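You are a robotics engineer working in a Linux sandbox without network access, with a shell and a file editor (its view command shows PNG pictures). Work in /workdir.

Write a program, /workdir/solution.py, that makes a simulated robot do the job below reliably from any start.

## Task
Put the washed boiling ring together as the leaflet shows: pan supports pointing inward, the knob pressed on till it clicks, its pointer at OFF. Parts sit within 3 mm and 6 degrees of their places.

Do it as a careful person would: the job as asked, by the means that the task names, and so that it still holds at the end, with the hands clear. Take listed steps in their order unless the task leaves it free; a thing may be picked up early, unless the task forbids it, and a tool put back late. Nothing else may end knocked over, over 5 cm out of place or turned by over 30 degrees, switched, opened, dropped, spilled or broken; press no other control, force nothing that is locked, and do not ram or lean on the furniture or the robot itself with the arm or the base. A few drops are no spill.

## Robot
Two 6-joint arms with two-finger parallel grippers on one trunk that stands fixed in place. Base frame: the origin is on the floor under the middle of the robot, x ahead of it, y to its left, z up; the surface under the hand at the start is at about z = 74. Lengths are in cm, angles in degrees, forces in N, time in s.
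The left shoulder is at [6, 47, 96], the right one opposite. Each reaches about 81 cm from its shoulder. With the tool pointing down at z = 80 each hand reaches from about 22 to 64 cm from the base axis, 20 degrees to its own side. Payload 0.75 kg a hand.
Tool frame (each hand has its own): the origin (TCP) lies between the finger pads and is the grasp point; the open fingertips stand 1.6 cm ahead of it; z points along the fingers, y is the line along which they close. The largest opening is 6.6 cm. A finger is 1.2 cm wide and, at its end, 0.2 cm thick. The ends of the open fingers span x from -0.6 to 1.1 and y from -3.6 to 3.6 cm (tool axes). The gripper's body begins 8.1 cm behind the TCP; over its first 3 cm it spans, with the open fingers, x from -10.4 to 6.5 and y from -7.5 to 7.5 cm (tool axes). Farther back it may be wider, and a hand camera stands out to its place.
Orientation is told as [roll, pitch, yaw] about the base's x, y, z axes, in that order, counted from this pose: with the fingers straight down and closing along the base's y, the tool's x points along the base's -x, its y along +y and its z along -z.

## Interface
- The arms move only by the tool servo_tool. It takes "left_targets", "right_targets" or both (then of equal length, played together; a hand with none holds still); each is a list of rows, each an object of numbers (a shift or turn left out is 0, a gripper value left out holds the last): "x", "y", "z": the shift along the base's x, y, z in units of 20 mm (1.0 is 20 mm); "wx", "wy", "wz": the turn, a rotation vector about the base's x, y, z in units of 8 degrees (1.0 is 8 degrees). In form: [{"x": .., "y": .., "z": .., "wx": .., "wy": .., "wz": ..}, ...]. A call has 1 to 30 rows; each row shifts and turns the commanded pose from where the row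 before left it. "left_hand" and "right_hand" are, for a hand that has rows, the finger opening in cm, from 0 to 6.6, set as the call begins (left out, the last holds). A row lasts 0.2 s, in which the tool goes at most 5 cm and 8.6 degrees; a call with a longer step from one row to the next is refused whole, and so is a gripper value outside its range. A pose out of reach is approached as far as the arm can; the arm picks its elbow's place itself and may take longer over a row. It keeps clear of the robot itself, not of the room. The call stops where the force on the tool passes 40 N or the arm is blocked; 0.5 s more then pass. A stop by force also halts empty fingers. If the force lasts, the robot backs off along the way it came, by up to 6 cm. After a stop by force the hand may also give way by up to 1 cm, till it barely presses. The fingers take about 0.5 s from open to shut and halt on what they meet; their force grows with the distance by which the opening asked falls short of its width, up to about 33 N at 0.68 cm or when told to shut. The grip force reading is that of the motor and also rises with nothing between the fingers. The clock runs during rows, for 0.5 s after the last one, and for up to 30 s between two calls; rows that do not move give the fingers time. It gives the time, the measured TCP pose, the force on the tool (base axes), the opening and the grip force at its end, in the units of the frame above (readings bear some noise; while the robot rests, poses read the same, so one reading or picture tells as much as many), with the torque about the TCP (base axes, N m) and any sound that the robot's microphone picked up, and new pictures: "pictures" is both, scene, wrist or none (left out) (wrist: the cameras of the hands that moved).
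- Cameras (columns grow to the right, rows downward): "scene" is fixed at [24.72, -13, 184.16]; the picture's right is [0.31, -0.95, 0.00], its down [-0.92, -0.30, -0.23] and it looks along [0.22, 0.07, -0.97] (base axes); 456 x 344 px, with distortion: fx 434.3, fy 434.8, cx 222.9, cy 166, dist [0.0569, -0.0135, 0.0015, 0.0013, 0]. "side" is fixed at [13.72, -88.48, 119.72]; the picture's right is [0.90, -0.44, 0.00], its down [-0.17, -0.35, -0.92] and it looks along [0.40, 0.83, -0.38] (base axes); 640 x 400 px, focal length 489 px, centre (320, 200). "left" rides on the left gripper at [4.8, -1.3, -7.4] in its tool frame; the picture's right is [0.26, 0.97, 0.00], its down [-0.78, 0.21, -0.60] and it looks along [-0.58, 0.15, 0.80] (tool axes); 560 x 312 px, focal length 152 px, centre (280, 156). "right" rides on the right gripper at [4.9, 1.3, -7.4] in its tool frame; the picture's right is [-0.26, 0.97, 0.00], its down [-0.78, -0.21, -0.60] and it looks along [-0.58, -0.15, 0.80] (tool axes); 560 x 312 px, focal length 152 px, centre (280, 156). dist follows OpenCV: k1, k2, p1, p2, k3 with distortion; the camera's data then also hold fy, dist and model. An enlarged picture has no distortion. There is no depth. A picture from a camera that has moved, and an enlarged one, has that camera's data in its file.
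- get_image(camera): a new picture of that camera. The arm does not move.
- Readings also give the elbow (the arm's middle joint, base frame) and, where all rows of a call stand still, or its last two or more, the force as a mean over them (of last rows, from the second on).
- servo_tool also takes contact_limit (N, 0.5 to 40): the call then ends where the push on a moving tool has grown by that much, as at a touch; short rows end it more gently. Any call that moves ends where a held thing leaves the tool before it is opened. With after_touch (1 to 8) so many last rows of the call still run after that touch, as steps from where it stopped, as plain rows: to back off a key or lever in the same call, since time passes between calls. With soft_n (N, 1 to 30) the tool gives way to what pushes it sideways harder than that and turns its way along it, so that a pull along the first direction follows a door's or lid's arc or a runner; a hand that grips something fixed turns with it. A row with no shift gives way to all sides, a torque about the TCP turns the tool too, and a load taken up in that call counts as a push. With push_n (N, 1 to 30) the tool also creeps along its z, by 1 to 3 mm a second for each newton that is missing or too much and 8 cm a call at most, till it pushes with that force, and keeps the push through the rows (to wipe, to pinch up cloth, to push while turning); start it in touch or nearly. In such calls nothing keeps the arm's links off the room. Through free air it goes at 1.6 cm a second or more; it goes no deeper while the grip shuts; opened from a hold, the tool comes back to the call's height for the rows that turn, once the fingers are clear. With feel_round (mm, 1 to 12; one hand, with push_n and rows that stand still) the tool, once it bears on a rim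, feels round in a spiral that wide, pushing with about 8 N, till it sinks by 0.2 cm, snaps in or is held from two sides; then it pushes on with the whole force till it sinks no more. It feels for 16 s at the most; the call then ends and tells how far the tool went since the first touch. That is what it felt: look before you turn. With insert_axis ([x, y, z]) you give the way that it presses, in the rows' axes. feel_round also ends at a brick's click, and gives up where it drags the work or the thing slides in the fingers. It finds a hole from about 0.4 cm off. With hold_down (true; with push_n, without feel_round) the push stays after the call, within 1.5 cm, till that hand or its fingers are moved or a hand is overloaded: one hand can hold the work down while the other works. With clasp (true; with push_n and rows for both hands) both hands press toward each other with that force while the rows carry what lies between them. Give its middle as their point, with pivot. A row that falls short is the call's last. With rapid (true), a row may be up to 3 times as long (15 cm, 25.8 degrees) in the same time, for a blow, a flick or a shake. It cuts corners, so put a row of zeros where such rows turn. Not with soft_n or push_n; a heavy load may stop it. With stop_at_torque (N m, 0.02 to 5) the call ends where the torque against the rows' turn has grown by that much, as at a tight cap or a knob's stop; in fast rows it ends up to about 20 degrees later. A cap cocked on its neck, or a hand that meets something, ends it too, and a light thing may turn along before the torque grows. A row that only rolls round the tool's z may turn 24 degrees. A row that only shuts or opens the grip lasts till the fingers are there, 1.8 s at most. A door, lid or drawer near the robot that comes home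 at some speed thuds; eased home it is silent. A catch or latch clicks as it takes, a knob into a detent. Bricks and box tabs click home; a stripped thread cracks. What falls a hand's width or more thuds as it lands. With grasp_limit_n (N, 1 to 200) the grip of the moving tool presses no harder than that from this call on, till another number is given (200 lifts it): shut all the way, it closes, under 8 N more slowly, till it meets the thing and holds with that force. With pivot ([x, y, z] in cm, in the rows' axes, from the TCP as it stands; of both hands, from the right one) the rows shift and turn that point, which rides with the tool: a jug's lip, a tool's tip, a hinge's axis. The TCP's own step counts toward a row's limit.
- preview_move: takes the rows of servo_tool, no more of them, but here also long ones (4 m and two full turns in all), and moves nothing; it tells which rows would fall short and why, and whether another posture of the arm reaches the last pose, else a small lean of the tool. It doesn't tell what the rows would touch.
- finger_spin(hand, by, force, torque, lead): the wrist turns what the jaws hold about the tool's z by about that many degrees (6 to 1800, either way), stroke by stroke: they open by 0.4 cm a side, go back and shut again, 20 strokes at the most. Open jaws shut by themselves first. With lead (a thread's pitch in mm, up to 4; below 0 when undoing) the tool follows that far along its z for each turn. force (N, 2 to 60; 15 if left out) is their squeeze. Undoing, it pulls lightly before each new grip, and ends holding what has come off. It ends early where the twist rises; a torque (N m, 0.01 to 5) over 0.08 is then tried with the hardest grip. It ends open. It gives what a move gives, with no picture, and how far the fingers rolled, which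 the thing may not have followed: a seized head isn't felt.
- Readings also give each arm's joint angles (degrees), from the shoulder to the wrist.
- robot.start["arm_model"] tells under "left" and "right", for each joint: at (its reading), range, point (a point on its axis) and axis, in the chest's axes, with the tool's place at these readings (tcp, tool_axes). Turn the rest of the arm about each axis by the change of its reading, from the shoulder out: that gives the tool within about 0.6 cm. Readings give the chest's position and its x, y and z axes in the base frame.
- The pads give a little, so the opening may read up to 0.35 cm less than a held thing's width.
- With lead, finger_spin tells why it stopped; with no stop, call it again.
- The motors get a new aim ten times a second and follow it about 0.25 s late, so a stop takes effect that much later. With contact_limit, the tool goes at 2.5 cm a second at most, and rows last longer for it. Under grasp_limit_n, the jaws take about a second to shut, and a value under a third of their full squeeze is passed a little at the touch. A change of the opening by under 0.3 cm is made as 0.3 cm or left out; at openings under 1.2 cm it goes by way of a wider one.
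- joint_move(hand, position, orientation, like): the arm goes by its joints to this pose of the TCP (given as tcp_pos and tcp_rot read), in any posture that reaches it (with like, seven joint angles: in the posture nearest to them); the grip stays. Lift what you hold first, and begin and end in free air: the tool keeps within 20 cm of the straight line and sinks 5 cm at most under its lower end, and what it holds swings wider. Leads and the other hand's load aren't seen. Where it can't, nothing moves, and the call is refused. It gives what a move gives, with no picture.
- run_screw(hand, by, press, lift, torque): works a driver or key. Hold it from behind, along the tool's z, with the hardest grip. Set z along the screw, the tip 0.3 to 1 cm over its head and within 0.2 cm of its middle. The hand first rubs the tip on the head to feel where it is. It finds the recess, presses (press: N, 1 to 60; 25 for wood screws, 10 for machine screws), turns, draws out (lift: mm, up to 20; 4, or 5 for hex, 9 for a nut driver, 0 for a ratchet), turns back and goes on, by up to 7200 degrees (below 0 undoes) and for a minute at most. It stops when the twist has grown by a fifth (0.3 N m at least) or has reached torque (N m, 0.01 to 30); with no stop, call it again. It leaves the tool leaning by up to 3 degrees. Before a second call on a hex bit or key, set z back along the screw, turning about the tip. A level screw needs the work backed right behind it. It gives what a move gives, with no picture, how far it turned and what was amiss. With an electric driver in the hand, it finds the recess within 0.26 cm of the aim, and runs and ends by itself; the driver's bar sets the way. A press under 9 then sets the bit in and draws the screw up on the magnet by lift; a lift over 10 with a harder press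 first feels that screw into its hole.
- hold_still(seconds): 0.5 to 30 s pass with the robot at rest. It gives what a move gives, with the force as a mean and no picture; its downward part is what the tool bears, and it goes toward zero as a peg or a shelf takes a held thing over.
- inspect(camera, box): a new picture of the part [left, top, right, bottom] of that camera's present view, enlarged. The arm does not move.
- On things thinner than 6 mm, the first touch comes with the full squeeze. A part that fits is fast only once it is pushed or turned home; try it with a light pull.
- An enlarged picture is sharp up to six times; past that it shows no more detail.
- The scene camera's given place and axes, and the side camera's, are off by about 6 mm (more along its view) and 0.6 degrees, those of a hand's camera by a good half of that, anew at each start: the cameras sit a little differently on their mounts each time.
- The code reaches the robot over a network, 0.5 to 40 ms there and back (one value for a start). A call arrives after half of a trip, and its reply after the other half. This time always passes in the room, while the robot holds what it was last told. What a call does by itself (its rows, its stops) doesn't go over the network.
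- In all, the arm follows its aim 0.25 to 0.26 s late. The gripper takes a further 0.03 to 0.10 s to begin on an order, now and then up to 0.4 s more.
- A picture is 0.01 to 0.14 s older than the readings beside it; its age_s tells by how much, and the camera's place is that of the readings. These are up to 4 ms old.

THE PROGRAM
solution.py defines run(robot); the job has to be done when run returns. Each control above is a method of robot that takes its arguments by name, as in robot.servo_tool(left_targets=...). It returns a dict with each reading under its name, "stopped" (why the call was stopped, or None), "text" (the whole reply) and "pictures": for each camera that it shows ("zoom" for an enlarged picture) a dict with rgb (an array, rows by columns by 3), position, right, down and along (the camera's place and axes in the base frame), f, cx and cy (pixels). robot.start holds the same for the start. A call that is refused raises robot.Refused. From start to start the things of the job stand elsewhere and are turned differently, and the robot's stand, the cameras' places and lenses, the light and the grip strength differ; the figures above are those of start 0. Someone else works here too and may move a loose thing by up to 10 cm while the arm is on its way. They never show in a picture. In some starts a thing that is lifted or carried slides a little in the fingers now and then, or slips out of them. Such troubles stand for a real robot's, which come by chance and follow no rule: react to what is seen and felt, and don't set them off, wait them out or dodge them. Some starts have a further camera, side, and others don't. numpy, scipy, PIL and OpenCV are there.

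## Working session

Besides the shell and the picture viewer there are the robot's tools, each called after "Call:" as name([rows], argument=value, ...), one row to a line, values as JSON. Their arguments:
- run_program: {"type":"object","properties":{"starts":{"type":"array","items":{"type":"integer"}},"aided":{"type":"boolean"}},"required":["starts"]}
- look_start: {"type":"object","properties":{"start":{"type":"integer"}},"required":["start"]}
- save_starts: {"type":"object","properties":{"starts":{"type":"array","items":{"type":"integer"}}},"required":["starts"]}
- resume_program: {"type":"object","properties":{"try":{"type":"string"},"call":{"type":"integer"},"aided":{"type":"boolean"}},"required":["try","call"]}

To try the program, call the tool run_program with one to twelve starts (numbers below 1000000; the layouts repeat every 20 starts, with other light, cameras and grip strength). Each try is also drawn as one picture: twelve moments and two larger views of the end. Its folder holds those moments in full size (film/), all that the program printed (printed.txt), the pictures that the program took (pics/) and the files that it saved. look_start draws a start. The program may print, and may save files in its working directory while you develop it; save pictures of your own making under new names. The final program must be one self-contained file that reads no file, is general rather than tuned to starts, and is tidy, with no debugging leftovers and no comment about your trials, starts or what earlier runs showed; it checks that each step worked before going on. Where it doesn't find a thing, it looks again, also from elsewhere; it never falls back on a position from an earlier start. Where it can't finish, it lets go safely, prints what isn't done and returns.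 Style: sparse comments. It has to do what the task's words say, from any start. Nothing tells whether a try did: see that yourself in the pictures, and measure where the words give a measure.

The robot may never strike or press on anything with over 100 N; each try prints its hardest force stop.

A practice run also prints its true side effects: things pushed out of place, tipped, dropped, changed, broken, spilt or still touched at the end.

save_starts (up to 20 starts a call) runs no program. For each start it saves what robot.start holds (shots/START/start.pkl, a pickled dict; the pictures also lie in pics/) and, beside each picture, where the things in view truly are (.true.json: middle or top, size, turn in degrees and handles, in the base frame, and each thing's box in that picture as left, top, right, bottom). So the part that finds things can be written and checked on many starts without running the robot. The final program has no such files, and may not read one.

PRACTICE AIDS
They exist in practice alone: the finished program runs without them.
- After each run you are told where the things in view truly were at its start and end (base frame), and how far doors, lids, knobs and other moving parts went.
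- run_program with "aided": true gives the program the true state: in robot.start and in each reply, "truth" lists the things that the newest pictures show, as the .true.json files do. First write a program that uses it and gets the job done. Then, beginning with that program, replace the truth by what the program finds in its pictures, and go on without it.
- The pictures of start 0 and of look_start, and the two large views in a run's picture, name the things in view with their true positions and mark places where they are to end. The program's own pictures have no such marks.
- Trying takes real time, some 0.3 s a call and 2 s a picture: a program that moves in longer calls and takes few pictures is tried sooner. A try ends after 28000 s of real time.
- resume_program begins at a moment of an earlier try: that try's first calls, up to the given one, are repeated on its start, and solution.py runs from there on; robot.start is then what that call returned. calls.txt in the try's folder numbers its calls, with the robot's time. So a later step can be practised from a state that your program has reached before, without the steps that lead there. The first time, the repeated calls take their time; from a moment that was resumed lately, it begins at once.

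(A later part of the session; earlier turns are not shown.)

```bash
cd /workdir; cat dev/mk.sh; wc -l solution.py src/*.py; ls runs | tail -5; cat dev/meas.py; cat dev/ends.txt
```

```text
#!/bin/bash
# usage: mk.sh [extra files]; builds solution.py from src plus the given dev files
cd /workdir; cat src/*.py > solution.py; for f in "$@"; do cat dev/$f >> solution.py; done
  1808 solution.py
    78 src/a_head.py
   114 src/b_shapes.py
   190 src/c_models.py
   182 src/d_fit.py
    42 src/e_kin.py
   207 src/f_arm.py
   327 src/g_plan.py
   155 src/h_scene.py
   513 src/i_job.py
  3616 total
053_start35
053_start36
053_start37
053_start38
053_start39
# rows: start | body x y yaw | 4 supports x y z yaw | 6 stack parts x y z | knob x y z yaw
import numpy as np,sys
Z=[81.9,83.9,84.9,85.8,85.5,87.4]; w=lambda a:(a+180)%360-180
for l in open('/workdir/dev/ends.txt'):
    s,b,su,st,k=[np.array(p.split(),float) for p in l.split('|')]
    a=np.radians(b[2]+90); R=np.array([[np.cos(a),-np.sin(a)],[np.sin(a),np.cos(a)]]); boss=b[:2]+R@[2,0]
    loc=lambda p:(p[:2]-boss)@R
    su=su.reshape(4,4); st=st.reshape(6,3)
    ds=[np.linalg.norm(abs(loc(p))-7.06) for p in su]; ya=[abs(w(p[3]-b[2]-90-np.degrees(np.arctan2(*np.sign(loc(p))[::-1])))) for p in su]
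    print(int(s[0]),'stack',np.round([np.linalg.norm(loc(p)) for p in st],2),'supports %.2f cm %.0f deg'%(max(ds),max(ya)),len({tuple(np.sign(loc(p))) for p in su}),
      'knob %.2f cm %.0f deg'%(np.linalg.norm(loc(k)+[15.72,0]),abs(w(k[3]-b[2]))),'dz %.1f'%max(abs(st[:,2]-Z).max(),abs(su[:,2]-85.1).max(),abs(k[2]-82.1)))
200|44.8 -9.1 -89|39.9 -16.3 85.1 -134 54 -15.9 85.1 -44 53.6 -1.9 85.1 46 39.6 -2.3 85.1 137|46.8 -9.2 81.9 46.8 -9 83.9 46.8 -9.1 84.9 46.9 -9.1 85.8 46.8 -8.9 85.5 46.8 -8.9 87.4|31.1 -9.5 82.1 -89
201|47.4 10.6 -89|56.6 3.7 85.1 -45 42.5 3.5 85.1 -134 56.3 17.9 85.1 46 42.2 17.6 85.1 136|49.5 10.7 81.9 49.5 10.6 83.9 49.4 10.6 84.9 49.3 10.7 85.8 49.5 10.6 85.5 49.6 10.6 87.4|33.7 10.4 82.1 -90
202|50.1 1.7 -93|45.5 9 85.1 133 44.7 -5.2 85.1 -138 59.5 8.1 85.1 43 58.8 -5.9 85.1 -48|52.2 1.5 81.9 52.2 1.6 83.9 52.2 1.5 84.9 52.3 1.4 85.8 52.3 1.5 85.5 52.3 1.5 87.4|36.4 2.4 82.1 -93
203|50.4 2.3 -88|45.2 9.2 85.1 138 45.6 -4.9 85.1 -133 59.2 9.6 85.1 47 59.6 -4.4 85.1 -44|52.4 2.3 81.9 52.4 2.3 83.9 52.4 2.2 84.9 52.4 2.3 85.8 52.4 2.3 85.5 52.4 2.2 87.4|36.7 1.9 82.1 -88
204|47.2 2.6 -92|41.9 -4.3 85.1 -138 42.6 9.9 85.1 134 56 -4.8 85.1 -48 56.6 9.2 85.1 44|49.2 2.5 81.9 49.3 2.5 83.9 49.2 2.5 84.9 49.2 2.5 85.8 49.3 2.4 85.5 49.3 2.3 87.4|33.5 3.2 82.1 -93
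205|49.9 1.1 -91|58.9 8 85.1 45 45 8.2 85.1 134 44.8 -6 85.1 -136 58.8 -6.1 85.1 -46|51.8 1.1 81.9 52 1.1 83.9 52 1.2 84.9 51.9 1.2 85.8 52 1.1 85.5 51.9 1 87.4|36.2 1.2 82.1 -92
```

```bash
cd /workdir; sed -n 1,620p solution.py
```

```text
"""Puts the boiling ring together: dish, head, large crown, cover ring, small crown, cap, supports, knob.

Edge models of the parts are fitted to the pictures. Poses are 4 x 4 matrices, lengths are in cm.
"""
import copy
from collections import namedtuple
from contextlib import suppress
from functools import cached_property

import cv2
import numpy as np
from scipy.ndimage import grey_closing, grey_dilation
from scipy.spatial import ConvexHull
from scipy.spatial.transform import Rotation

DEG = np.pi / 180
UP = np.array([0., 0., 1.])
TOOL_DOWN = np.diag([-1., 1., -1.])
ALONE = np.eye(4)


def pose(at=(0, 0, 0), rot=None, yaw=0.):
    T = np.eye(4)
    T[:3, :3] = turn([0, 0, yaw * DEG]) if rot is None else rot
    T[:3, 3] = at
    return T


def turn(vector):
    return Rotation.from_rotvec(np.reshape(vector, (-1, 3))).as_matrix().reshape(np.shape(vector) + (3,))


def inv(T):
    return pose(-T[:3, :3].T @ T[:3, 3], T[:3, :3].T)


def apply(T, points):
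    return np.asarray(points, float) @ T[:3, :3].T + T[:3, 3]


def nudge(step):
    return pose(step[:3], turn(step[3:]))


def change(A, B):
    """Shift and rotation vector that lead from A to B, in A's axes."""
    D = inv(A) @ B
    return np.r_[D[:3, 3], Rotation.from_matrix(D[:3, :3]).as_rotvec()]


def spread(shift, tilt, yaw=None):
    """Covariance of a pose from standard deviations in cm and degrees."""
    angles = np.r_[np.broadcast_to(tilt, 2), np.max(tilt) if yaw is None else yaw]
    return np.diag(np.r_[np.broadcast_to(shift, 3), angles * DEG] ** 2)


def carried(cov, T):
    """Covariance of X @ T from that of X."""
    R, t = T[:3, :3].T, T[:3, 3]
    A = np.block([[R, R @ np.cross(t, np.eye(3))], [np.zeros((3, 3)), R]])
    return A @ cov @ A.T


def yaw_of(T):
    return np.arctan2(T[1, 0], T[0, 0]) / DEG


def tilt_of(T):
    return np.arccos(np.clip(T[2, 2], -1, 1)) / DEG


def wrap(angle):
    return (angle + 180) % 360 - 180


def norm(v):
    return np.linalg.norm(v, axis=-1)


# ---------------------------------------------------------------- shapes

def along_lines(lines, step):
    """Points and tangents along straight lines; step(point) is the spacing wanted there."""
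    a, b = np.reshape(lines, (-1, 2, 3)).transpose(1, 0, 2)
    count = np.maximum(1, np.round(norm(b - a) / step((a + b) / 2))).astype(int)
    line = np.repeat(np.arange(len(a)), count)
    t = (np.arange(len(line)) - (np.cumsum(count) - count)[line] + .5) / count[line]
    return a[line] + t[:, None] * (b - a)[line], ((b - a) / norm(b - a)[:, None])[line]


class Lathe:
    """A solid of revolution from its closed (radius, height) outline; soft lists corners that show no edge."""

    def __init__(self, outline, at=(0, 0, 0), soft=()):
        self.outline, self.at, self.soft = np.array(outline, float), np.array(at, float), soft

    def edges(self, eye, step):
        e = eye - self.at
        found, lines = [], []
        for i, ((r, z), (r2, z2)) in enumerate(zip(self.outline, np.roll(self.outline, -1, 0))):
            if r > 0 and i not in self.soft:
                n = max(8, int(2 * np.pi * r / step(self.at + z * UP)))
                a = (np.arange(n) + .37 * i) * 2 * np.pi / n
                found.append((np.c_[r * np.cos(a), r * np.sin(a), z + 0 * a] + self.at,
                              np.c_[-np.sin(a), np.cos(a), 0 * a]))
            if z2 - z > .25 and r > 0:
                c = (r + (r2 - r) / (z2 - z) * (e[2] - z)) / max(norm(e[:2]), 1e-6)
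                for a in np.arctan2(e[1], e[0]) + np.array([1, -1]) * np.arccos(c) if abs(c) < .95 else ():
                    out = np.array([np.cos(a), np.sin(a), 0])
                    lines.append([self.at + r * out + z * UP, self.at + r2 * out + z2 * UP])
        return found + ([along_lines(lines, step)] if lines else [])

    def hides(self, points, rays):
        p = points - self.at
        hit = np.zeros(len(p), bool)
        for (r, z), (r2, z2) in zip(self.outline, np.roll(self.outline, -1, 0)):
            if abs(z2 - z) < 1e-3:
                t = (z - p[:, 2]) / (rays[:, 2] + 1e-12)
                radius = norm(p[:, :2] + t[:, None] * rays[:, :2])
                hit |= (t > .006) & (t < 1) & (radius > min(r, r2)) & (radius < max(r, r2))
            elif r or r2:
                k = (r2 - r) / (z2 - z)
                m, n = r + k * (p[:, 2] - z), k * rays[:, 2]
                a = (rays[:, :2] ** 2).sum(1) - n * n + 1e-12
                b = (p[:, :2] * rays[:, :2]).sum(1) - m * n
                disc = b * b - a * ((p[:, :2] ** 2).sum(1) - m * m)
                for sign in (1, -1):
                    t = (-b + sign * np.sqrt(np.abs(disc))) / a
                    h = p[:, 2] + t * rays[:, 2]
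                    hit |= (disc > 0) & (t > .006) & (t < 1) & (h > min(z, z2)) & (h < max(z, z2))
        return hit


class Block:
    """The convex hull of some points; lines, if given, are the only edges that it shows."""

    def __init__(self, points, lines=None):
        points = np.array(points, float)
        hull = ConvexHull(points)
        self.planes = np.unique(hull.equations.round(5), axis=0)
        if lines is None:
            lines = [points[np.delete(hull.simplices[i], k)] for i in range(len(hull.simplices)) for k in range(3)
                     if hull.neighbors[i, k] > i
                     and hull.equations[i, :3] @ hull.equations[hull.neighbors[i, k], :3] < .97]
        self.lines = lines

    def edges(self, eye, step):
        return [along_lines(self.lines, step)] if len(self.lines) else []

    def hides(self, points, rays):
        room = -(points @ self.planes[:, :3].T + self.planes[:, 3]) - .01
        speed = rays @ self.planes[:, :3].T + 1e-12
        t = room / speed
        return np.where(speed < 0, t, 0).max(1).clip(0) < np.where(speed > 0, t, 1).min(1).clip(None, 1)


class Paint:
    """Closed outlines on a level face."""

    def __init__(self, outlines, z):
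        self.lines = [[(*a, z), (*b, z)] for o in outlines for a, b in zip(o, np.roll(o, -1, 0))]

    def edges(self, eye, step):
        return [along_lines(self.lines, step)]

    def hides(self, points, rays):
        return np.zeros(len(points), bool)


def box(xs, ys, zs):
    return [(x, y, z) for x in xs for y in ys for z in zs]


def circle(x, y, r, n=12):
    return [(x + r * np.cos(a), y + r * np.sin(a)) for a in np.arange(n) * 2 * np.pi / n]


def edge_points(things, eye, step):
    """Edge samples of [(shapes, pose), ...], in the frame that these poses share."""
    found = [(apply(T, p), t @ T[:3, :3].T) for shapes, T in things for shape in shapes
             for p, t in shape.edges(apply(inv(T), eye), lambda q: step(apply(T, q)))]
    return np.vstack([p for p, _ in found]), np.vstack([t for _, t in found])


def hidden(things, points, eye):
    hit = np.zeros(len(points), bool)
    for shapes, T in things:
        local, local_eye = apply(inv(T), points), apply(inv(T), eye)
        for shape in shapes:
            hit[~hit] = shape.hides(local[~hit], local_eye - local[~hit])
    return hit



# ---------------------------------------------------------------- the things
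# The body's frame has its origin on the deck under the burner, x away from the knob, z up.
# A part's frame has its origin under its middle; x is where a nose or a pointer points.

TABLE = -7.
OPEN = 6.6
STEM = np.array([-15.8, 0, 0])
SOCKETS = [pose(yaw=a) @ pose([11.77, 0, 0], yaw=180) for a in (45, -45, 135, -135)]
TIPS = pose([.36, 0, 1.5])


def finger_shapes(gap):
    """The fingers in the frame of their tips."""
    shapes = []
    for side in (1, -1):
        def at(x, y, z):
            return x, side * (y + gap / 2), z
        a, b, c, d, e = at(.5, 0, 0), at(.5, .17, 0), at(-.5, 0, 0), at(1.43, 2.23, -4.6), at(-2.13, .46, -4.6)
        shapes.append(Block([a, b, c, d, e, at(1.43, .46, -4.6), at(-.5, .17, 0), at(-2.13, 2.23, -4.6)],
                            [(a, b), (a, c), (b, d), (c, e)]))
        root = (1.4, -4.2), (2.3, -5.2), (2.4, -6.2), (1.7, -8), (-3.5, -8), (-3.3, -6), (-2, -4.2)
        shapes.append(Block([at(x, y, z) for x, z in root for y in (.45, 2.65)], []))
    return shapes


def hand_balls(gap):
    """Balls (x, y, z, radius) that cover the hand, in the frame of its tips."""
    finger = [(.4, .08, -.1, .1), (-.4, .08, -.1, .1), (.35, .4, -1.1, .35), (-.55, .4, -1.1, .35),
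              (.45, .75, -2.5, .6), (-.85, .75, -2.5, .6), (.5, 1.3, -4.3, 1), (-1.1, 1.3, -4.3, 1),
              (1, 1.5, -6.1, 1.5), (-2, 1.5, -6.7, 1.6)]
    rail = [(x, y, -10.8, 1.8) for x in (.9, -1.9) for y in (-6.2, -3.1, 0, 3.1, 6.2)]
    cameras = [(4.8, 1.1, -9.6, 1.5), (4.8, -1.1, -9.6, 1.5), (-10.3, 0, -12.4, 3), (-7, 0, -14, 2.6)]
    return np.array([(x, s * (y + gap / 2), z, r) for x, y, z, r in finger for s in (1, -1)]
                    + rail + cameras + [(0, 0, -15.5, 4.3), (0, 0, -21.5, 4.8)])


def body_shapes():
    rim = [(-18.88, -12.96, -.18), (12.96, -12.96, -.18), (12.96, 12.96, -.18), (-18.88, 12.96, -.18)]
    strokes = [[(STEM[0] + a, y + b) for a, b in ((-.37, -.055), (-.37, .055), (.37, .055), (.37, -.055))]
               for y in (3.93, 3.245, -2.58, -3.095, -3.395, -4.605, -5.12)]
    shapes = [Block(box((-18.88, 12.96), (-12.96, 12.96), (-6, -.18)), list(zip(rim, rim[1:] + rim[:1]))),
              Lathe([(3.2, 0), (3.2, 1.63), (2.92, 1.98), (2.22, 1.98), (2.14, 1.8), (2.14, 0)], soft=(0, 5)),
              Lathe([(0, 0), (.29, 0), (.29, 1.25), (.2, 1.47), (0, 1.47)], STEM),
              Paint(strokes + [circle(STEM[0], 2.3, .235), circle(STEM[0], 4.53, .38),
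                               circle(STEM[0], 4.53, .28), circle(0, 0, .355)], 0)]
    for socket in SOCKETS:
        for yaw, d, w in ((0, 2.58, 1.08), (180, 2.58, 1.08), (90, 1.08, 2.58), (270, 1.08, 2.58)):
            lines = apply(socket @ pose(yaw=yaw), [[(d + t, -w - t, z), (d + t, w + t, z)] for t, z in
                                                   ((0, -.04), (0, .53), (.2, .85), (.41, .85), (.41, -.04))])
            shapes.append(Block(lines.reshape(-1, 3), lines))
    return shapes


def support_shapes():
    outline = [(-2.2, 1.12), (-2.2, 7.89), (-1.8, 8.3), (6, 8.3), (6, 7.44), (2.18, 5.83), (2.18, 1.12)]
    upright, nose = outline[:3] + [(2.18, 8.3), outline[6]], [(2.1, 8.3), *outline[3:6], (2.1, 5.83)]
    faces = -.39, .39
    lines = [[(x, y, z), (x2, y, z2)] for (x, z), (x2, z2) in zip(outline, outline[1:] + outline[:1])
             for y in faces] + [[(x, y, z) for y in faces] for x, z in outline]
    return [Block(box((-2.5, 2.5), (-1.01, 1.01), (-.03, 1.12))),
            Block([(x, y, z) for x, z in upright for y in faces], lines),
            Block([(x, y, z) for x, z in nose for y in faces], [])]


def lump(z0, z1, radius=0., half=(0, 0), at=np.eye(4)):
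    """Room that a thing takes up: an upright prism with a rounded rectangle as its plan."""
    return at @ pose([0, 0, (z0 + z1) / 2]), np.array([*half, (z1 - z0) / 2]), radius


class Grip:
    """Where the fingertips are on a part, how wide it is there, and how far they open for it."""

    def __init__(self, tips, width, gap, cost=0.):
        self.tips, self.width, self.gap, self.cost = tips, width, gap, cost


def grips(at, depth, width, spare, yaws=(0, 180), leans=range(-56, 36, 7), cost=0., roll=0):
    """Fingers closing across a point of a part, leaning about their closing line."""
    return [Grip(pose(at, Rotation.from_euler('XZY', [roll, yaw, lean], degrees=True).as_matrix() @ TOOL_DOWN)
                 @ pose([0, 0, depth]), width, min(width + spare, OPEN), cost) for yaw in yaws for lean in leans]


def wall_grips(inner, outer, low, spare):
    """Across the wall of a ring, the fingers' lowest corner at the height low."""
    return [grip for lean in range(-49, 36, 7) for grip in
            grips((0, (inner + outer) / 2, low + .3 * np.cos(lean * DEG) + .5 * abs(np.sin(lean * DEG))), .3,
                  outer - inner, spare, leans=[lean], cost=(lean / 40) ** 2)]


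def support_grips():
    """By the faces; by the edges, below the nose; and for a support on its side, across the nose."""
    faces = grips((.5, 0, 6.8), 1, .8, 2.2) + grips((-1, 0, 7.3), .6, .8, 2.2, leans=(-56, -49, -42), cost=1.5)
    for grip in faces:
        # From over the nose the hand's camera can't see the foot.
        grip.cost += 1.2 * np.exp(-((apply(grip.tips, (4.4, 0, -8.9))[0] - 2.5) / 4.5) ** 2)
    return (faces + grips((0, 0, 2.2), .25, 4.4, 2, (90, 270), (-39, 33))
            + grips((0, 0, 2.7), .6, 4.4, 2, (90, 270), (-45, -51, -57), -.6)
            + grips((0, 0, 4.3), .25, 4.4, 2, (90, 270), (-135, -120, -95, -72, -65, -58, 40, 47, 65, 90, 115), .3)
            + grips((3.6, 0, 7.4), .05, 1.8, 2, (11, 191), (-45, -30, 0, 30), 1.5, 90)
            + grips((3.6, 0, 7.4), .05, 1.8, 2, (-11, 169), (-45, -30, 0, 30), 1.5, -90))


def steep_grips(at, depth, width, yaws=(0,)):
    """From the side or from below, for a part that has toppled."""
    return grips(at, depth, width, 1.8, yaws, np.outer((70, 85, 100, 112, 120, 128, 136, 143), (1, -1)).ravel(), .5)


class Kind:
    """core: points that show its colour; seat: height of its place; entry: height at which it meets its guide;
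    weight: in N; ledge: whether a fingertip comes down on the guide; steep: further grips for when it has toppled;
    ups: what may point up when it is let go on its way back from there."""

    def __init__(self, name, shapes, lumps, grips=(), core=(), colour=None, seat=0., entry=0., weight=0.,
                 ledge=False, is_round=True, steep=(), ups=None, least_score=1.12):
        self.name, self.shapes, self.lumps, self.grips, self.colour = name, shapes, lumps, grips, colour
        self.seat, self.entry, self.weight, self.ledge, self.is_round = seat, entry, weight, ledge, is_round
        self.steep, self.least_score = list(steep), least_score
        self.core = np.array([(x, y, core[1]) for x, y in circle(0, 0, core[0])] if is_round else core)
        self.clouds = [apply(T, [(x + u, y + v, z) for x, y, z in box(*np.outer(half, (-1, 0, 1)))
                                 for u, v in circle(0, 0, radius, 12)]) for T, half, radius in lumps]
        self.points = np.unique(np.vstack(self.clouds).round(3), axis=0)
        self.balls = np.pad(self.points, ((0, 0), (0, 1)))
        self.middle = (self.points.min(0) + self.points.max(0)) / 2
        self.radius = norm(self.points - self.middle).max()
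        ups = ups or [(x, y, np.cos(a * DEG)) for a in (20, 35, 50, 60, 68, 76, 179) for x, y in
                      circle(0, 0, np.sin(a * DEG), 1 if is_round else 12)]
        self.rests = [self.resting(pose(rot=Rotation.align_vectors([UP], [up])[0].as_matrix())) for up in (UP, *ups)]

    def resting(self, T):
        """The pose, shifted so that the part stands on the plane z = 0 with its middle over the origin."""
        return pose(-np.r_[apply(T, self.middle)[:2], apply(T, self.points)[:, 2].min()]) @ T

    def tumbles(self):
        """Poses with the middle at the origin that cover all ways of lying."""
< truncated lines 329-348 >
...(4.5, .25), (3.3, .25)],
                   soft=(0, 1, 6))],
            [lump(0, 1.8, 8.2)], wall_grips(7.9, 8.2, 1, 1.8), (6, .5), 'dark', 0, 2, 1.4, least_score=.97)
HEAD = Kind('burner head',
            [Lathe([(0, 0), (2.05, 0), (2.05, 1.8), (5.2, 1.8), (5.2, 2.4), (3.3, 2.4), (3.3, 3.2), (3.13, 3.4),
                    (2.9, 3.4), (2.9, 2.4), (1.3, 2.4), (1.3, 4.8), (1.13, 5), (.79, 5), (0, 5)], soft=(2, 9))],
            [lump(0, 3.4, 5.2), lump(3.4, 5, 1.3)], grips((0, 0, 4), .7, 2.6, 1.8, (0,)), (4, 2), 'grey', .4, 2, 1.5,
            steep=steep_grips((0, 0, .7), .5, 4.1))
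LARGE = Kind('large flame crown',
             [Lathe([(3.4, 0), (5.2, 0), (5.2, .7), (5.12, 1.6), (3.75, 1.6), (3.75, 2.05), (3.61, 2.2), (3.4, 2.2)])],
             [lump(0, 2.2, 5.2)], wall_grips(3.4, 5.2, .75, 1.5), (4.3, 1.2), 'brass', 2.8, 3.8, 3, ledge=True,
             steep=steep_grips((0, 4.3, .7), .3, 1.8, (0, 180)))
RING = Kind('cover ring', [Lathe([(3.82, 0), (5.5, 0), (5.5, .77), (3.82, .85)])],
            [lump(0, .9, 5.5)], wall_grips(3.82, 5.5, .25, 1.6), (4.65, .5), 'dark', 4.42, 5, 2.1, ledge=True)
SMALL = Kind('small flame crown',
             [Lathe([(1.37, 0), (2.1, 0), (2.1, 2.4), (2.3, 2.5), (2.3, 2.9), (2.3, 3.4), (1.37, 3.4)], soft=(2, 4))],
             [lump(0, 3.4, 2.3)], grips((0, 0, 3), .45, 4.6, 1.6, (0,)), (1.75, 2.8), 'brass', 2.8, 5.4, .6,
             steep=steep_grips((0, 0, 1.1), .45, 4.35))
CAP = Kind('burner cap',
           [Lathe([(0, 0), (1.25, 0), (1.25, .72), (2.5, .72), (2.5, 1.48), (1.9, 1.63), (0, 1.7)], soft=(2, 5))],
           [lump(0, 1.7, 2.5)], grips((0, 0, 1), .55, 5, 1.6, (0,)), (1.5, 1.1), 'dark', 5.5, 6.2, .5,
           steep=steep_grips((0, 0, .85), .3, 5))
SUPPORT = Kind('pan support', support_shapes(),
               [lump(0, 1.1, half=(2.5, 1)), lump(1.1, 8.3, half=(2.2, .4)),
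                lump(6.4, 8.3, half=(1.9, .4), at=pose([4.1, 0, 0]))], support_grips(),
               box((-1.3, 1.3), (0,), (.6, 3, 5.5, 7.5)) + [(3, 0, 7.4), (5, 0, 7.8)], 'dark', 0, .85, 2.9,
               is_round=False, ups=[(0, 12, -1), (0, -12, -1)])
KNOB = Kind('knob',
            [Lathe([(0, 0), (1.9, 0), (1.9, .7), (0, .7)]), Block(box((-1.81, 1.81), (-.63, .63), (.7, 2.1))),
             Paint([[(.3, -.17), (.3, .17), (1.64, .17), (1.64, -.17)]], 2.19)],
            [lump(0, 2.2, 1.9)],
            grips((0, 0, 1.5), .45, 1.3, 1.8) + grips((0, 0, 1.5), .45, 3.6, 1.8, (90, 270), cost=.5),
            [(0, 1.3, .5), (0, -1.3, .5), (-1.2, 0, 1.5), (-.5, 0, 1.5)], 'red', .1, 1.5, .2, is_round=False,
            steep=steep_grips((0, 0, .35), .35, 3.8, range(0, 360, 30)))
STACK = [DISH, HEAD, LARGE, RING, SMALL, CAP]

# ---------------------------------------------------------------- fitting

class Picture:
    """A picture without distortion, with what the fitting needs of it."""

    def __init__(self, data):
        self.rgb, self.f = np.ascontiguousarray(data['rgb']), data['f']
        self.centre = np.array([data['cx'], data['cy']]) - .5
        self.size = np.array(self.rgb.shape[1::-1])
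        axes = np.column_stack([data['right'], data['down'], data['along']])
        self.camera = pose(data['position'], Rotation.from_matrix(axes).as_matrix())
        self.smooth = cv2.GaussianBlur(np.sqrt(self.rgb.astype(np.float32) + 12) * 20, (0, 0), .8)
        self.noise = max(.9, float(np.median(norm(np.diff(self.smooth[::3], axis=1)))))
        self._near, self.usable = None, np.ones(self.rgb.shape[:2], np.float32)

    def pixel(self, points):
        return self.f * points[..., :2] / np.maximum(points[..., 2:], 1e-3) + self.centre

    def inside(self, uv, margin=3):
        return ((uv > margin) & (uv < self.size - 1 - margin)).all(-1)

    def strength(self, gradient):
        excess = np.maximum(gradient - 1.3 * self.noise, 0)
        return excess / (excess + 2.5 * self.noise)

    def near(self):
        """For eight directions and three widths: how near to each pixel an edge of that direction runs."""
        if self._near is None:
            image = cv2.GaussianBlur(self.smooth, (0, 0), .7)
            gx, gy = (cv2.Sobel(image, -1, a, 1 - a, scale=1 / 8) for a in (1, 0))
            xx, xy, yy = (gx * gx).sum(2), (gx * gy).sum(2), (gy * gy).sum(2)
            angle, size = np.arctan2(2 * xy, xx - yy), np.sqrt(xx + yy)
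            power = self.strength(1.5 * size) * (size >= cv2.blur(size, (5, 5))) * self.usable
            maps = np.zeros((3, 8) + size.shape, np.float32)
            for k in range(8):
                part = power * np.maximum(np.cos(angle - k * np.pi / 4), 0) ** 2
                for level, w in enumerate((3, 7, 13)):
                    wide = cv2.dilate(part, np.ones((w, w), np.uint8))
                    maps[level, k] = cv2.blur(wide, (w, w)) - .7 * cv2.blur(wide, (3 * w + 8,) * 2)
            self._near = maps
        return self._near

    def read(self, maps, points, *index):
        """The maps' values where these points show, zero outside the picture."""
        uv = self.pixel(points)
        u, v = np.moveaxis((uv + .5).clip(0, self.size - 1).astype(int), -1, 0)
        return maps[(*index, v, u)] * self.inside(uv, 0)

    def nearness(self, points, normals, level):
        way = np.round(np.arctan2(normals[:, 1], normals[:, 0]) * 8 / np.pi).astype(int) % 8
        return self.read(self.near(), points, level, way)

    def without(self, things, screens):
        """A copy in which the edges of these things, posed in the camera's frame, don't count."""
        rest = copy.copy(self)
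        rest._near, rest.usable = None, self.usable.copy()
        for _, points, _ in samples([self], things, np.eye(4), screens, 2):
            for u, v in self.pixel(points).round().astype(int).tolist():
                cv2.circle(rest.usable, (u, v), 2, 0, -1)
        return rest

    def crossings(self, uv, normal, reach):
        """Places and strengths of the edges that cross each normal, and which points are of use."""
        s = np.arange(-reach - 2, reach + 3)
        total = 0
        for side in (-1.5, 0, 1.5):
            m = (uv + side * normal[:, ::-1] * [-1, 1])[:, None] + s[:, None] * normal[:, None]
            total = total + cv2.remap(self.smooth, m.astype(np.float32), None, cv2.INTER_LINEAR,
                                      borderMode=cv2.BORDER_REPLICATE)
        g = norm(total[:, 2:] - total[:, :-2]) / 6
        a, b, c = g[:, :-2], g[:, 1:-1], g[:, 2:]
        peak = (b > a) & (b >= c)
        usable = cv2.remap(self.usable, (uv[:, None] + s[2:-2, None] * normal[:, None]).astype(np.float32), None,
                           cv2.INTER_NEAREST)
        return (s[2:-2] + peak * (c - a) / (2 * (2 * b - a - c) + 1e-6), peak * self.strength(b) * usable,
                usable[:, reach] > 0)


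def samples(pictures, things, T, screens, spacing):
    """For each picture, sharpest first: the visible edge points that no sharper one shows, and their normals."""
    eye, f = inv(T)[:3, 3], pictures[0].f
    points, tangents = edge_points(things, eye, lambda q: spacing * norm(q - eye) / f)
    seen = apply(T, points)
    shown = [p.inside(p.pixel(seen)) & (seen[:, 2] > 2) for p in pictures]
    free = np.any(shown, 0)
    free[free] = ~hidden(things, points[free], eye)
    free[free] = ~hidden(screens, seen[free], np.zeros(3))
    for picture, inside in zip(pictures, shown):
        uv = picture.pixel(seen)
        t = (picture.pixel(seen + .01 * tangents @ T[:3, :3].T) - uv) * norm(seen)[:, None] * 100 / picture.f
        take = free & inside & (norm(t) > .25) & (np.random.RandomState(0).rand(len(uv)) < norm(t) * picture.f / f)
        free &= ~inside
        if take.any():
            yield picture, points[take], t[take, ::-1] * [-1, 1] / norm(t[take])[:, None]


class Fit:
    """Fits the pose, in the camera's frame, of a rigid group of things; screens only hide parts of it."""

    def __init__(self, pictures, things, guess, cov, screens=(), tries=3):
        self.pictures = sorted(pictures, key=lambda p: -p.f)
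        self.things, self.screens, self.guess, self.prior = things, list(screens), guess, np.linalg.inv(cov)
        starts = [guess] + (self.search(cov, tries) if tries else [])
        results = [self.refine(T, (3, 1.6), 7) for T in starts]
        best = max(results, key=lambda r: r[0])[1]
        _, self.pose, self.cov, hits = self.refine(best, (1.6, 1.1, .9), 4)
        self.count = len(hits)
        self.match, self.quality = (hits > .2).sum() / (len(hits) + 1), hits.sum() / (len(hits) + 1)

    def search(self, cov, keep):
        """Draws poses around the guess and narrows down on the best."""
        rng = np.random.RandomState(1)
        sets = list(samples(self.pictures, self.things, self.guess, self.screens, 8))
        total = sum(len(p) for _, p, _ in sets)
        if total < 10:
            return []
        sets = [(pic, p[::1 + total // 250], n[::1 + total // 250]) for pic, p, n in sets]
        root = np.linalg.cholesky(cov)
        draws = rng.randn(3000, 6) * 1.2
        for level, count, width in ((2, 60, .3), (2, 40, .16), (1, 30, .08), (1, 20, .04), (0, 0, 0)):
            steps = draws @ root.T
            R, t = self.guess[:3, :3] @ turn(steps[:, 3:]), apply(self.guess, steps[:, :3])
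            score = 0
            for picture, points, normal in sets:
                score = score + picture.nearness(points @ R.transpose(0, 2, 1) + t[:, None], normal, level).sum(1)
            score = score / sum(len(p) for _, p, _ in sets) - .001 * (draws ** 2).sum(1)
            draws = draws[np.argsort(-score)]
            if count:
                jitter = rng.randn(900, 6) * width * rng.choice([.5, 1, 2], (900, 1))
                draws = np.vstack([draws[:count], draws[np.arange(900) % count] + jitter])
        chosen = []
        for d in draws[:150]:
            if len(chosen) < keep and all(norm(d - c) > .5 for c in chosen):
                chosen.append(d)
        return [self.guess @ nudge(root @ d) for d in chosen]

    def refine(self, T, widths, spacing):
        for width in widths:
            found = []
            for picture, points, normal in samples(self.pictures, self.things, T, self.screens, spacing):
                seen = apply(T, points)
                slope = np.c_[normal, -(normal * seen[:, :2]).sum(1) / seen[:, 2]] * picture.f / seen[:, 2:]
                slope = slope @ T[:3, :3]
                found.append((np.c_[slope, np.cross(points, slope)],
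                              *picture.crossings(picture.pixel(seen), normal, int(3 * width + 1))))
            if not found:
                return -np.inf, T, np.linalg.inv(self.prior), np.zeros(0)
            J, places, power, usable = (np.concatenate(a) for a in zip(*found))
            off, step = change(self.guess, T), np.zeros(6)
            share = spacing / 12 / (1 + len(J) * spacing / 2500)
            for _ in range(8):
                kernel = power * np.exp(-.5 * ((places - (J @ step)[:, None]) / width) ** 2)
                mass = kernel.sum(1)
                weight = share * mass ** 2 / (mass ** 2 + .1) / (.6 * width) ** 2
                information = J.T @ (weight[:, None] * J) + self.prior
                target = (kernel * places).sum(1) / (mass + 1e-9)
                step = np.linalg.solve(information, J.T @ (weight * target) - self.prior @ off)
            T = T @ nudge(step)
        best = kernel.max(1)[usable]
        value = share * 2 * (best - .15).sum() - .5 * (off + step) @ self.prior @ (off + step)
        return value, T, np.linalg.inv(information), best



def best_fit(pictures, things, guess, covs, screens, tries=3):
    """The fit under the first, narrow covariance, unless one under a wider one is clearly better."""
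    fit, *wider = (Fit(pictures, things, guess, cov, screens, 3 if i else tries) for i, cov in enumerate(covs))
    return next((other for other in wider if other.quality > fit.quality + .05), fit)


def cross_check(kind, guess, views):
    """Fits a roughly guessed pose to several views in turn: the edges that bear it out, its worst match, the pose."""
    def doubt(cov):
        return carried(kind.doubt(guess, cov), pose(-kind.middle))

    cov, fits = doubt(spread([.6, .6, 1.3], 8)), []
    for pictures, camera, screens in views + views[:1]:
        fits.append(Fit(pictures, [(kind.shapes, ALONE)], inv(camera) @ guess, cov, screens, 2))
        guess = camera @ fits[-1].pose
        cov = 4 * fits[-1].cov + doubt(spread(.25, 2))
    return sum(f.count * (f.quality - .25) for f in fits[1:]), min(f.match for f in fits[1:]), guess

# ---------------------------------------------------------------- kinematics

UPPER_ARM, FOREARM, HAND = np.array([5.96, 30.]), 30., 19.98
SIDE = {'left': 1, 'right': -1}
LIMITS = np.array([[-175, -104, 2, -175, -105, -175], [175, 70, 178, 175, 126, 175]]) * DEG
AXES = np.array([UP, [0, 1, 0], [0, 1, 0], UP, [0, 1, 0], UP])


def shoulder(hand):
    return np.array([6., 47. * SIDE[hand], 96.])


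def forward(hand, q):
    """The tool's pose and its Jacobian (base axes); every joint counts right-handed."""
    links = [0 * UP, 0 * UP, [UPPER_ARM[0], 0, UPPER_ARM[1]], FOREARM * UP, 0 * UP, 0 * UP]
    T, points, axes = pose(shoulder(hand)), [], []
    for link, axis, angle in zip(links, AXES, q):
        T = T @ pose(link, turn(axis * angle))
        points.append(T[:3, 3])
        axes.append(T[:3, :3] @ axis)
    T = T @ pose(HAND * UP)
    return T, np.c_[np.cross(axes, T[:3, 3] - points), axes].T


def joints(hand, T):
    """Joint angles for tool poses (..., 4, 4), and how many cm the wrist could go farther."""
    wrist = T[..., :3, 3] - HAND * T[..., :3, 2] - shoulder(hand)
    upper, lean = norm(UPPER_ARM), np.arctan2(*UPPER_ARM)
    r, z, d = norm(wrist[..., :2]), wrist[..., 2], norm(wrist)
    bend = np.arccos(np.clip((d * d - upper ** 2 - FOREARM ** 2) / (2 * upper * FOREARM), -1, 1))
    q0 = np.arctan2(wrist[..., 1], wrist[..., 0])
    q1 = np.arctan2(r, z) - np.arctan2(FOREARM * np.sin(bend), upper + FOREARM * np.cos(bend)) - lean
    q2 = bend + lean
    arm = turn(q0[..., None] * UP) @ turn((q1 + q2)[..., None] * AXES[1])
    M = np.swapaxes(arm, -1, -2) @ T[..., :3, :3]
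    q = np.stack([q0, q1, q2, np.arctan2(M[..., 1, 2], M[..., 0, 2]), np.arccos(M[..., 2, 2].clip(-1, 1)),
                  np.arctan2(M[..., 2, 1], -M[..., 2, 0])], -1)
    lowest = LIMITS[1, 1] + lean
    low = FOREARM - np.hypot(r - upper * np.sin(lowest), z - upper * np.cos(lowest))
    return q, np.where(np.arctan2(r, z) > lowest, low, upper + FOREARM - d)



# ---------------------------------------------------------------- the arms

PLAY = np.array([.15, .8, .35, .08, .08, .1]) * DEG
SAG = np.array([0, -.9, -.6, 0, 0, 0]) * DEG


def droop(q):
    """What the aim has to add because the shoulder gives the more, the farther the arm reaches out."""
    return -1.25 * DEG * np.sin(q[1] + np.arctan2(*UPPER_ARM)) * np.eye(6)[1]


class Trouble(Exception):
```

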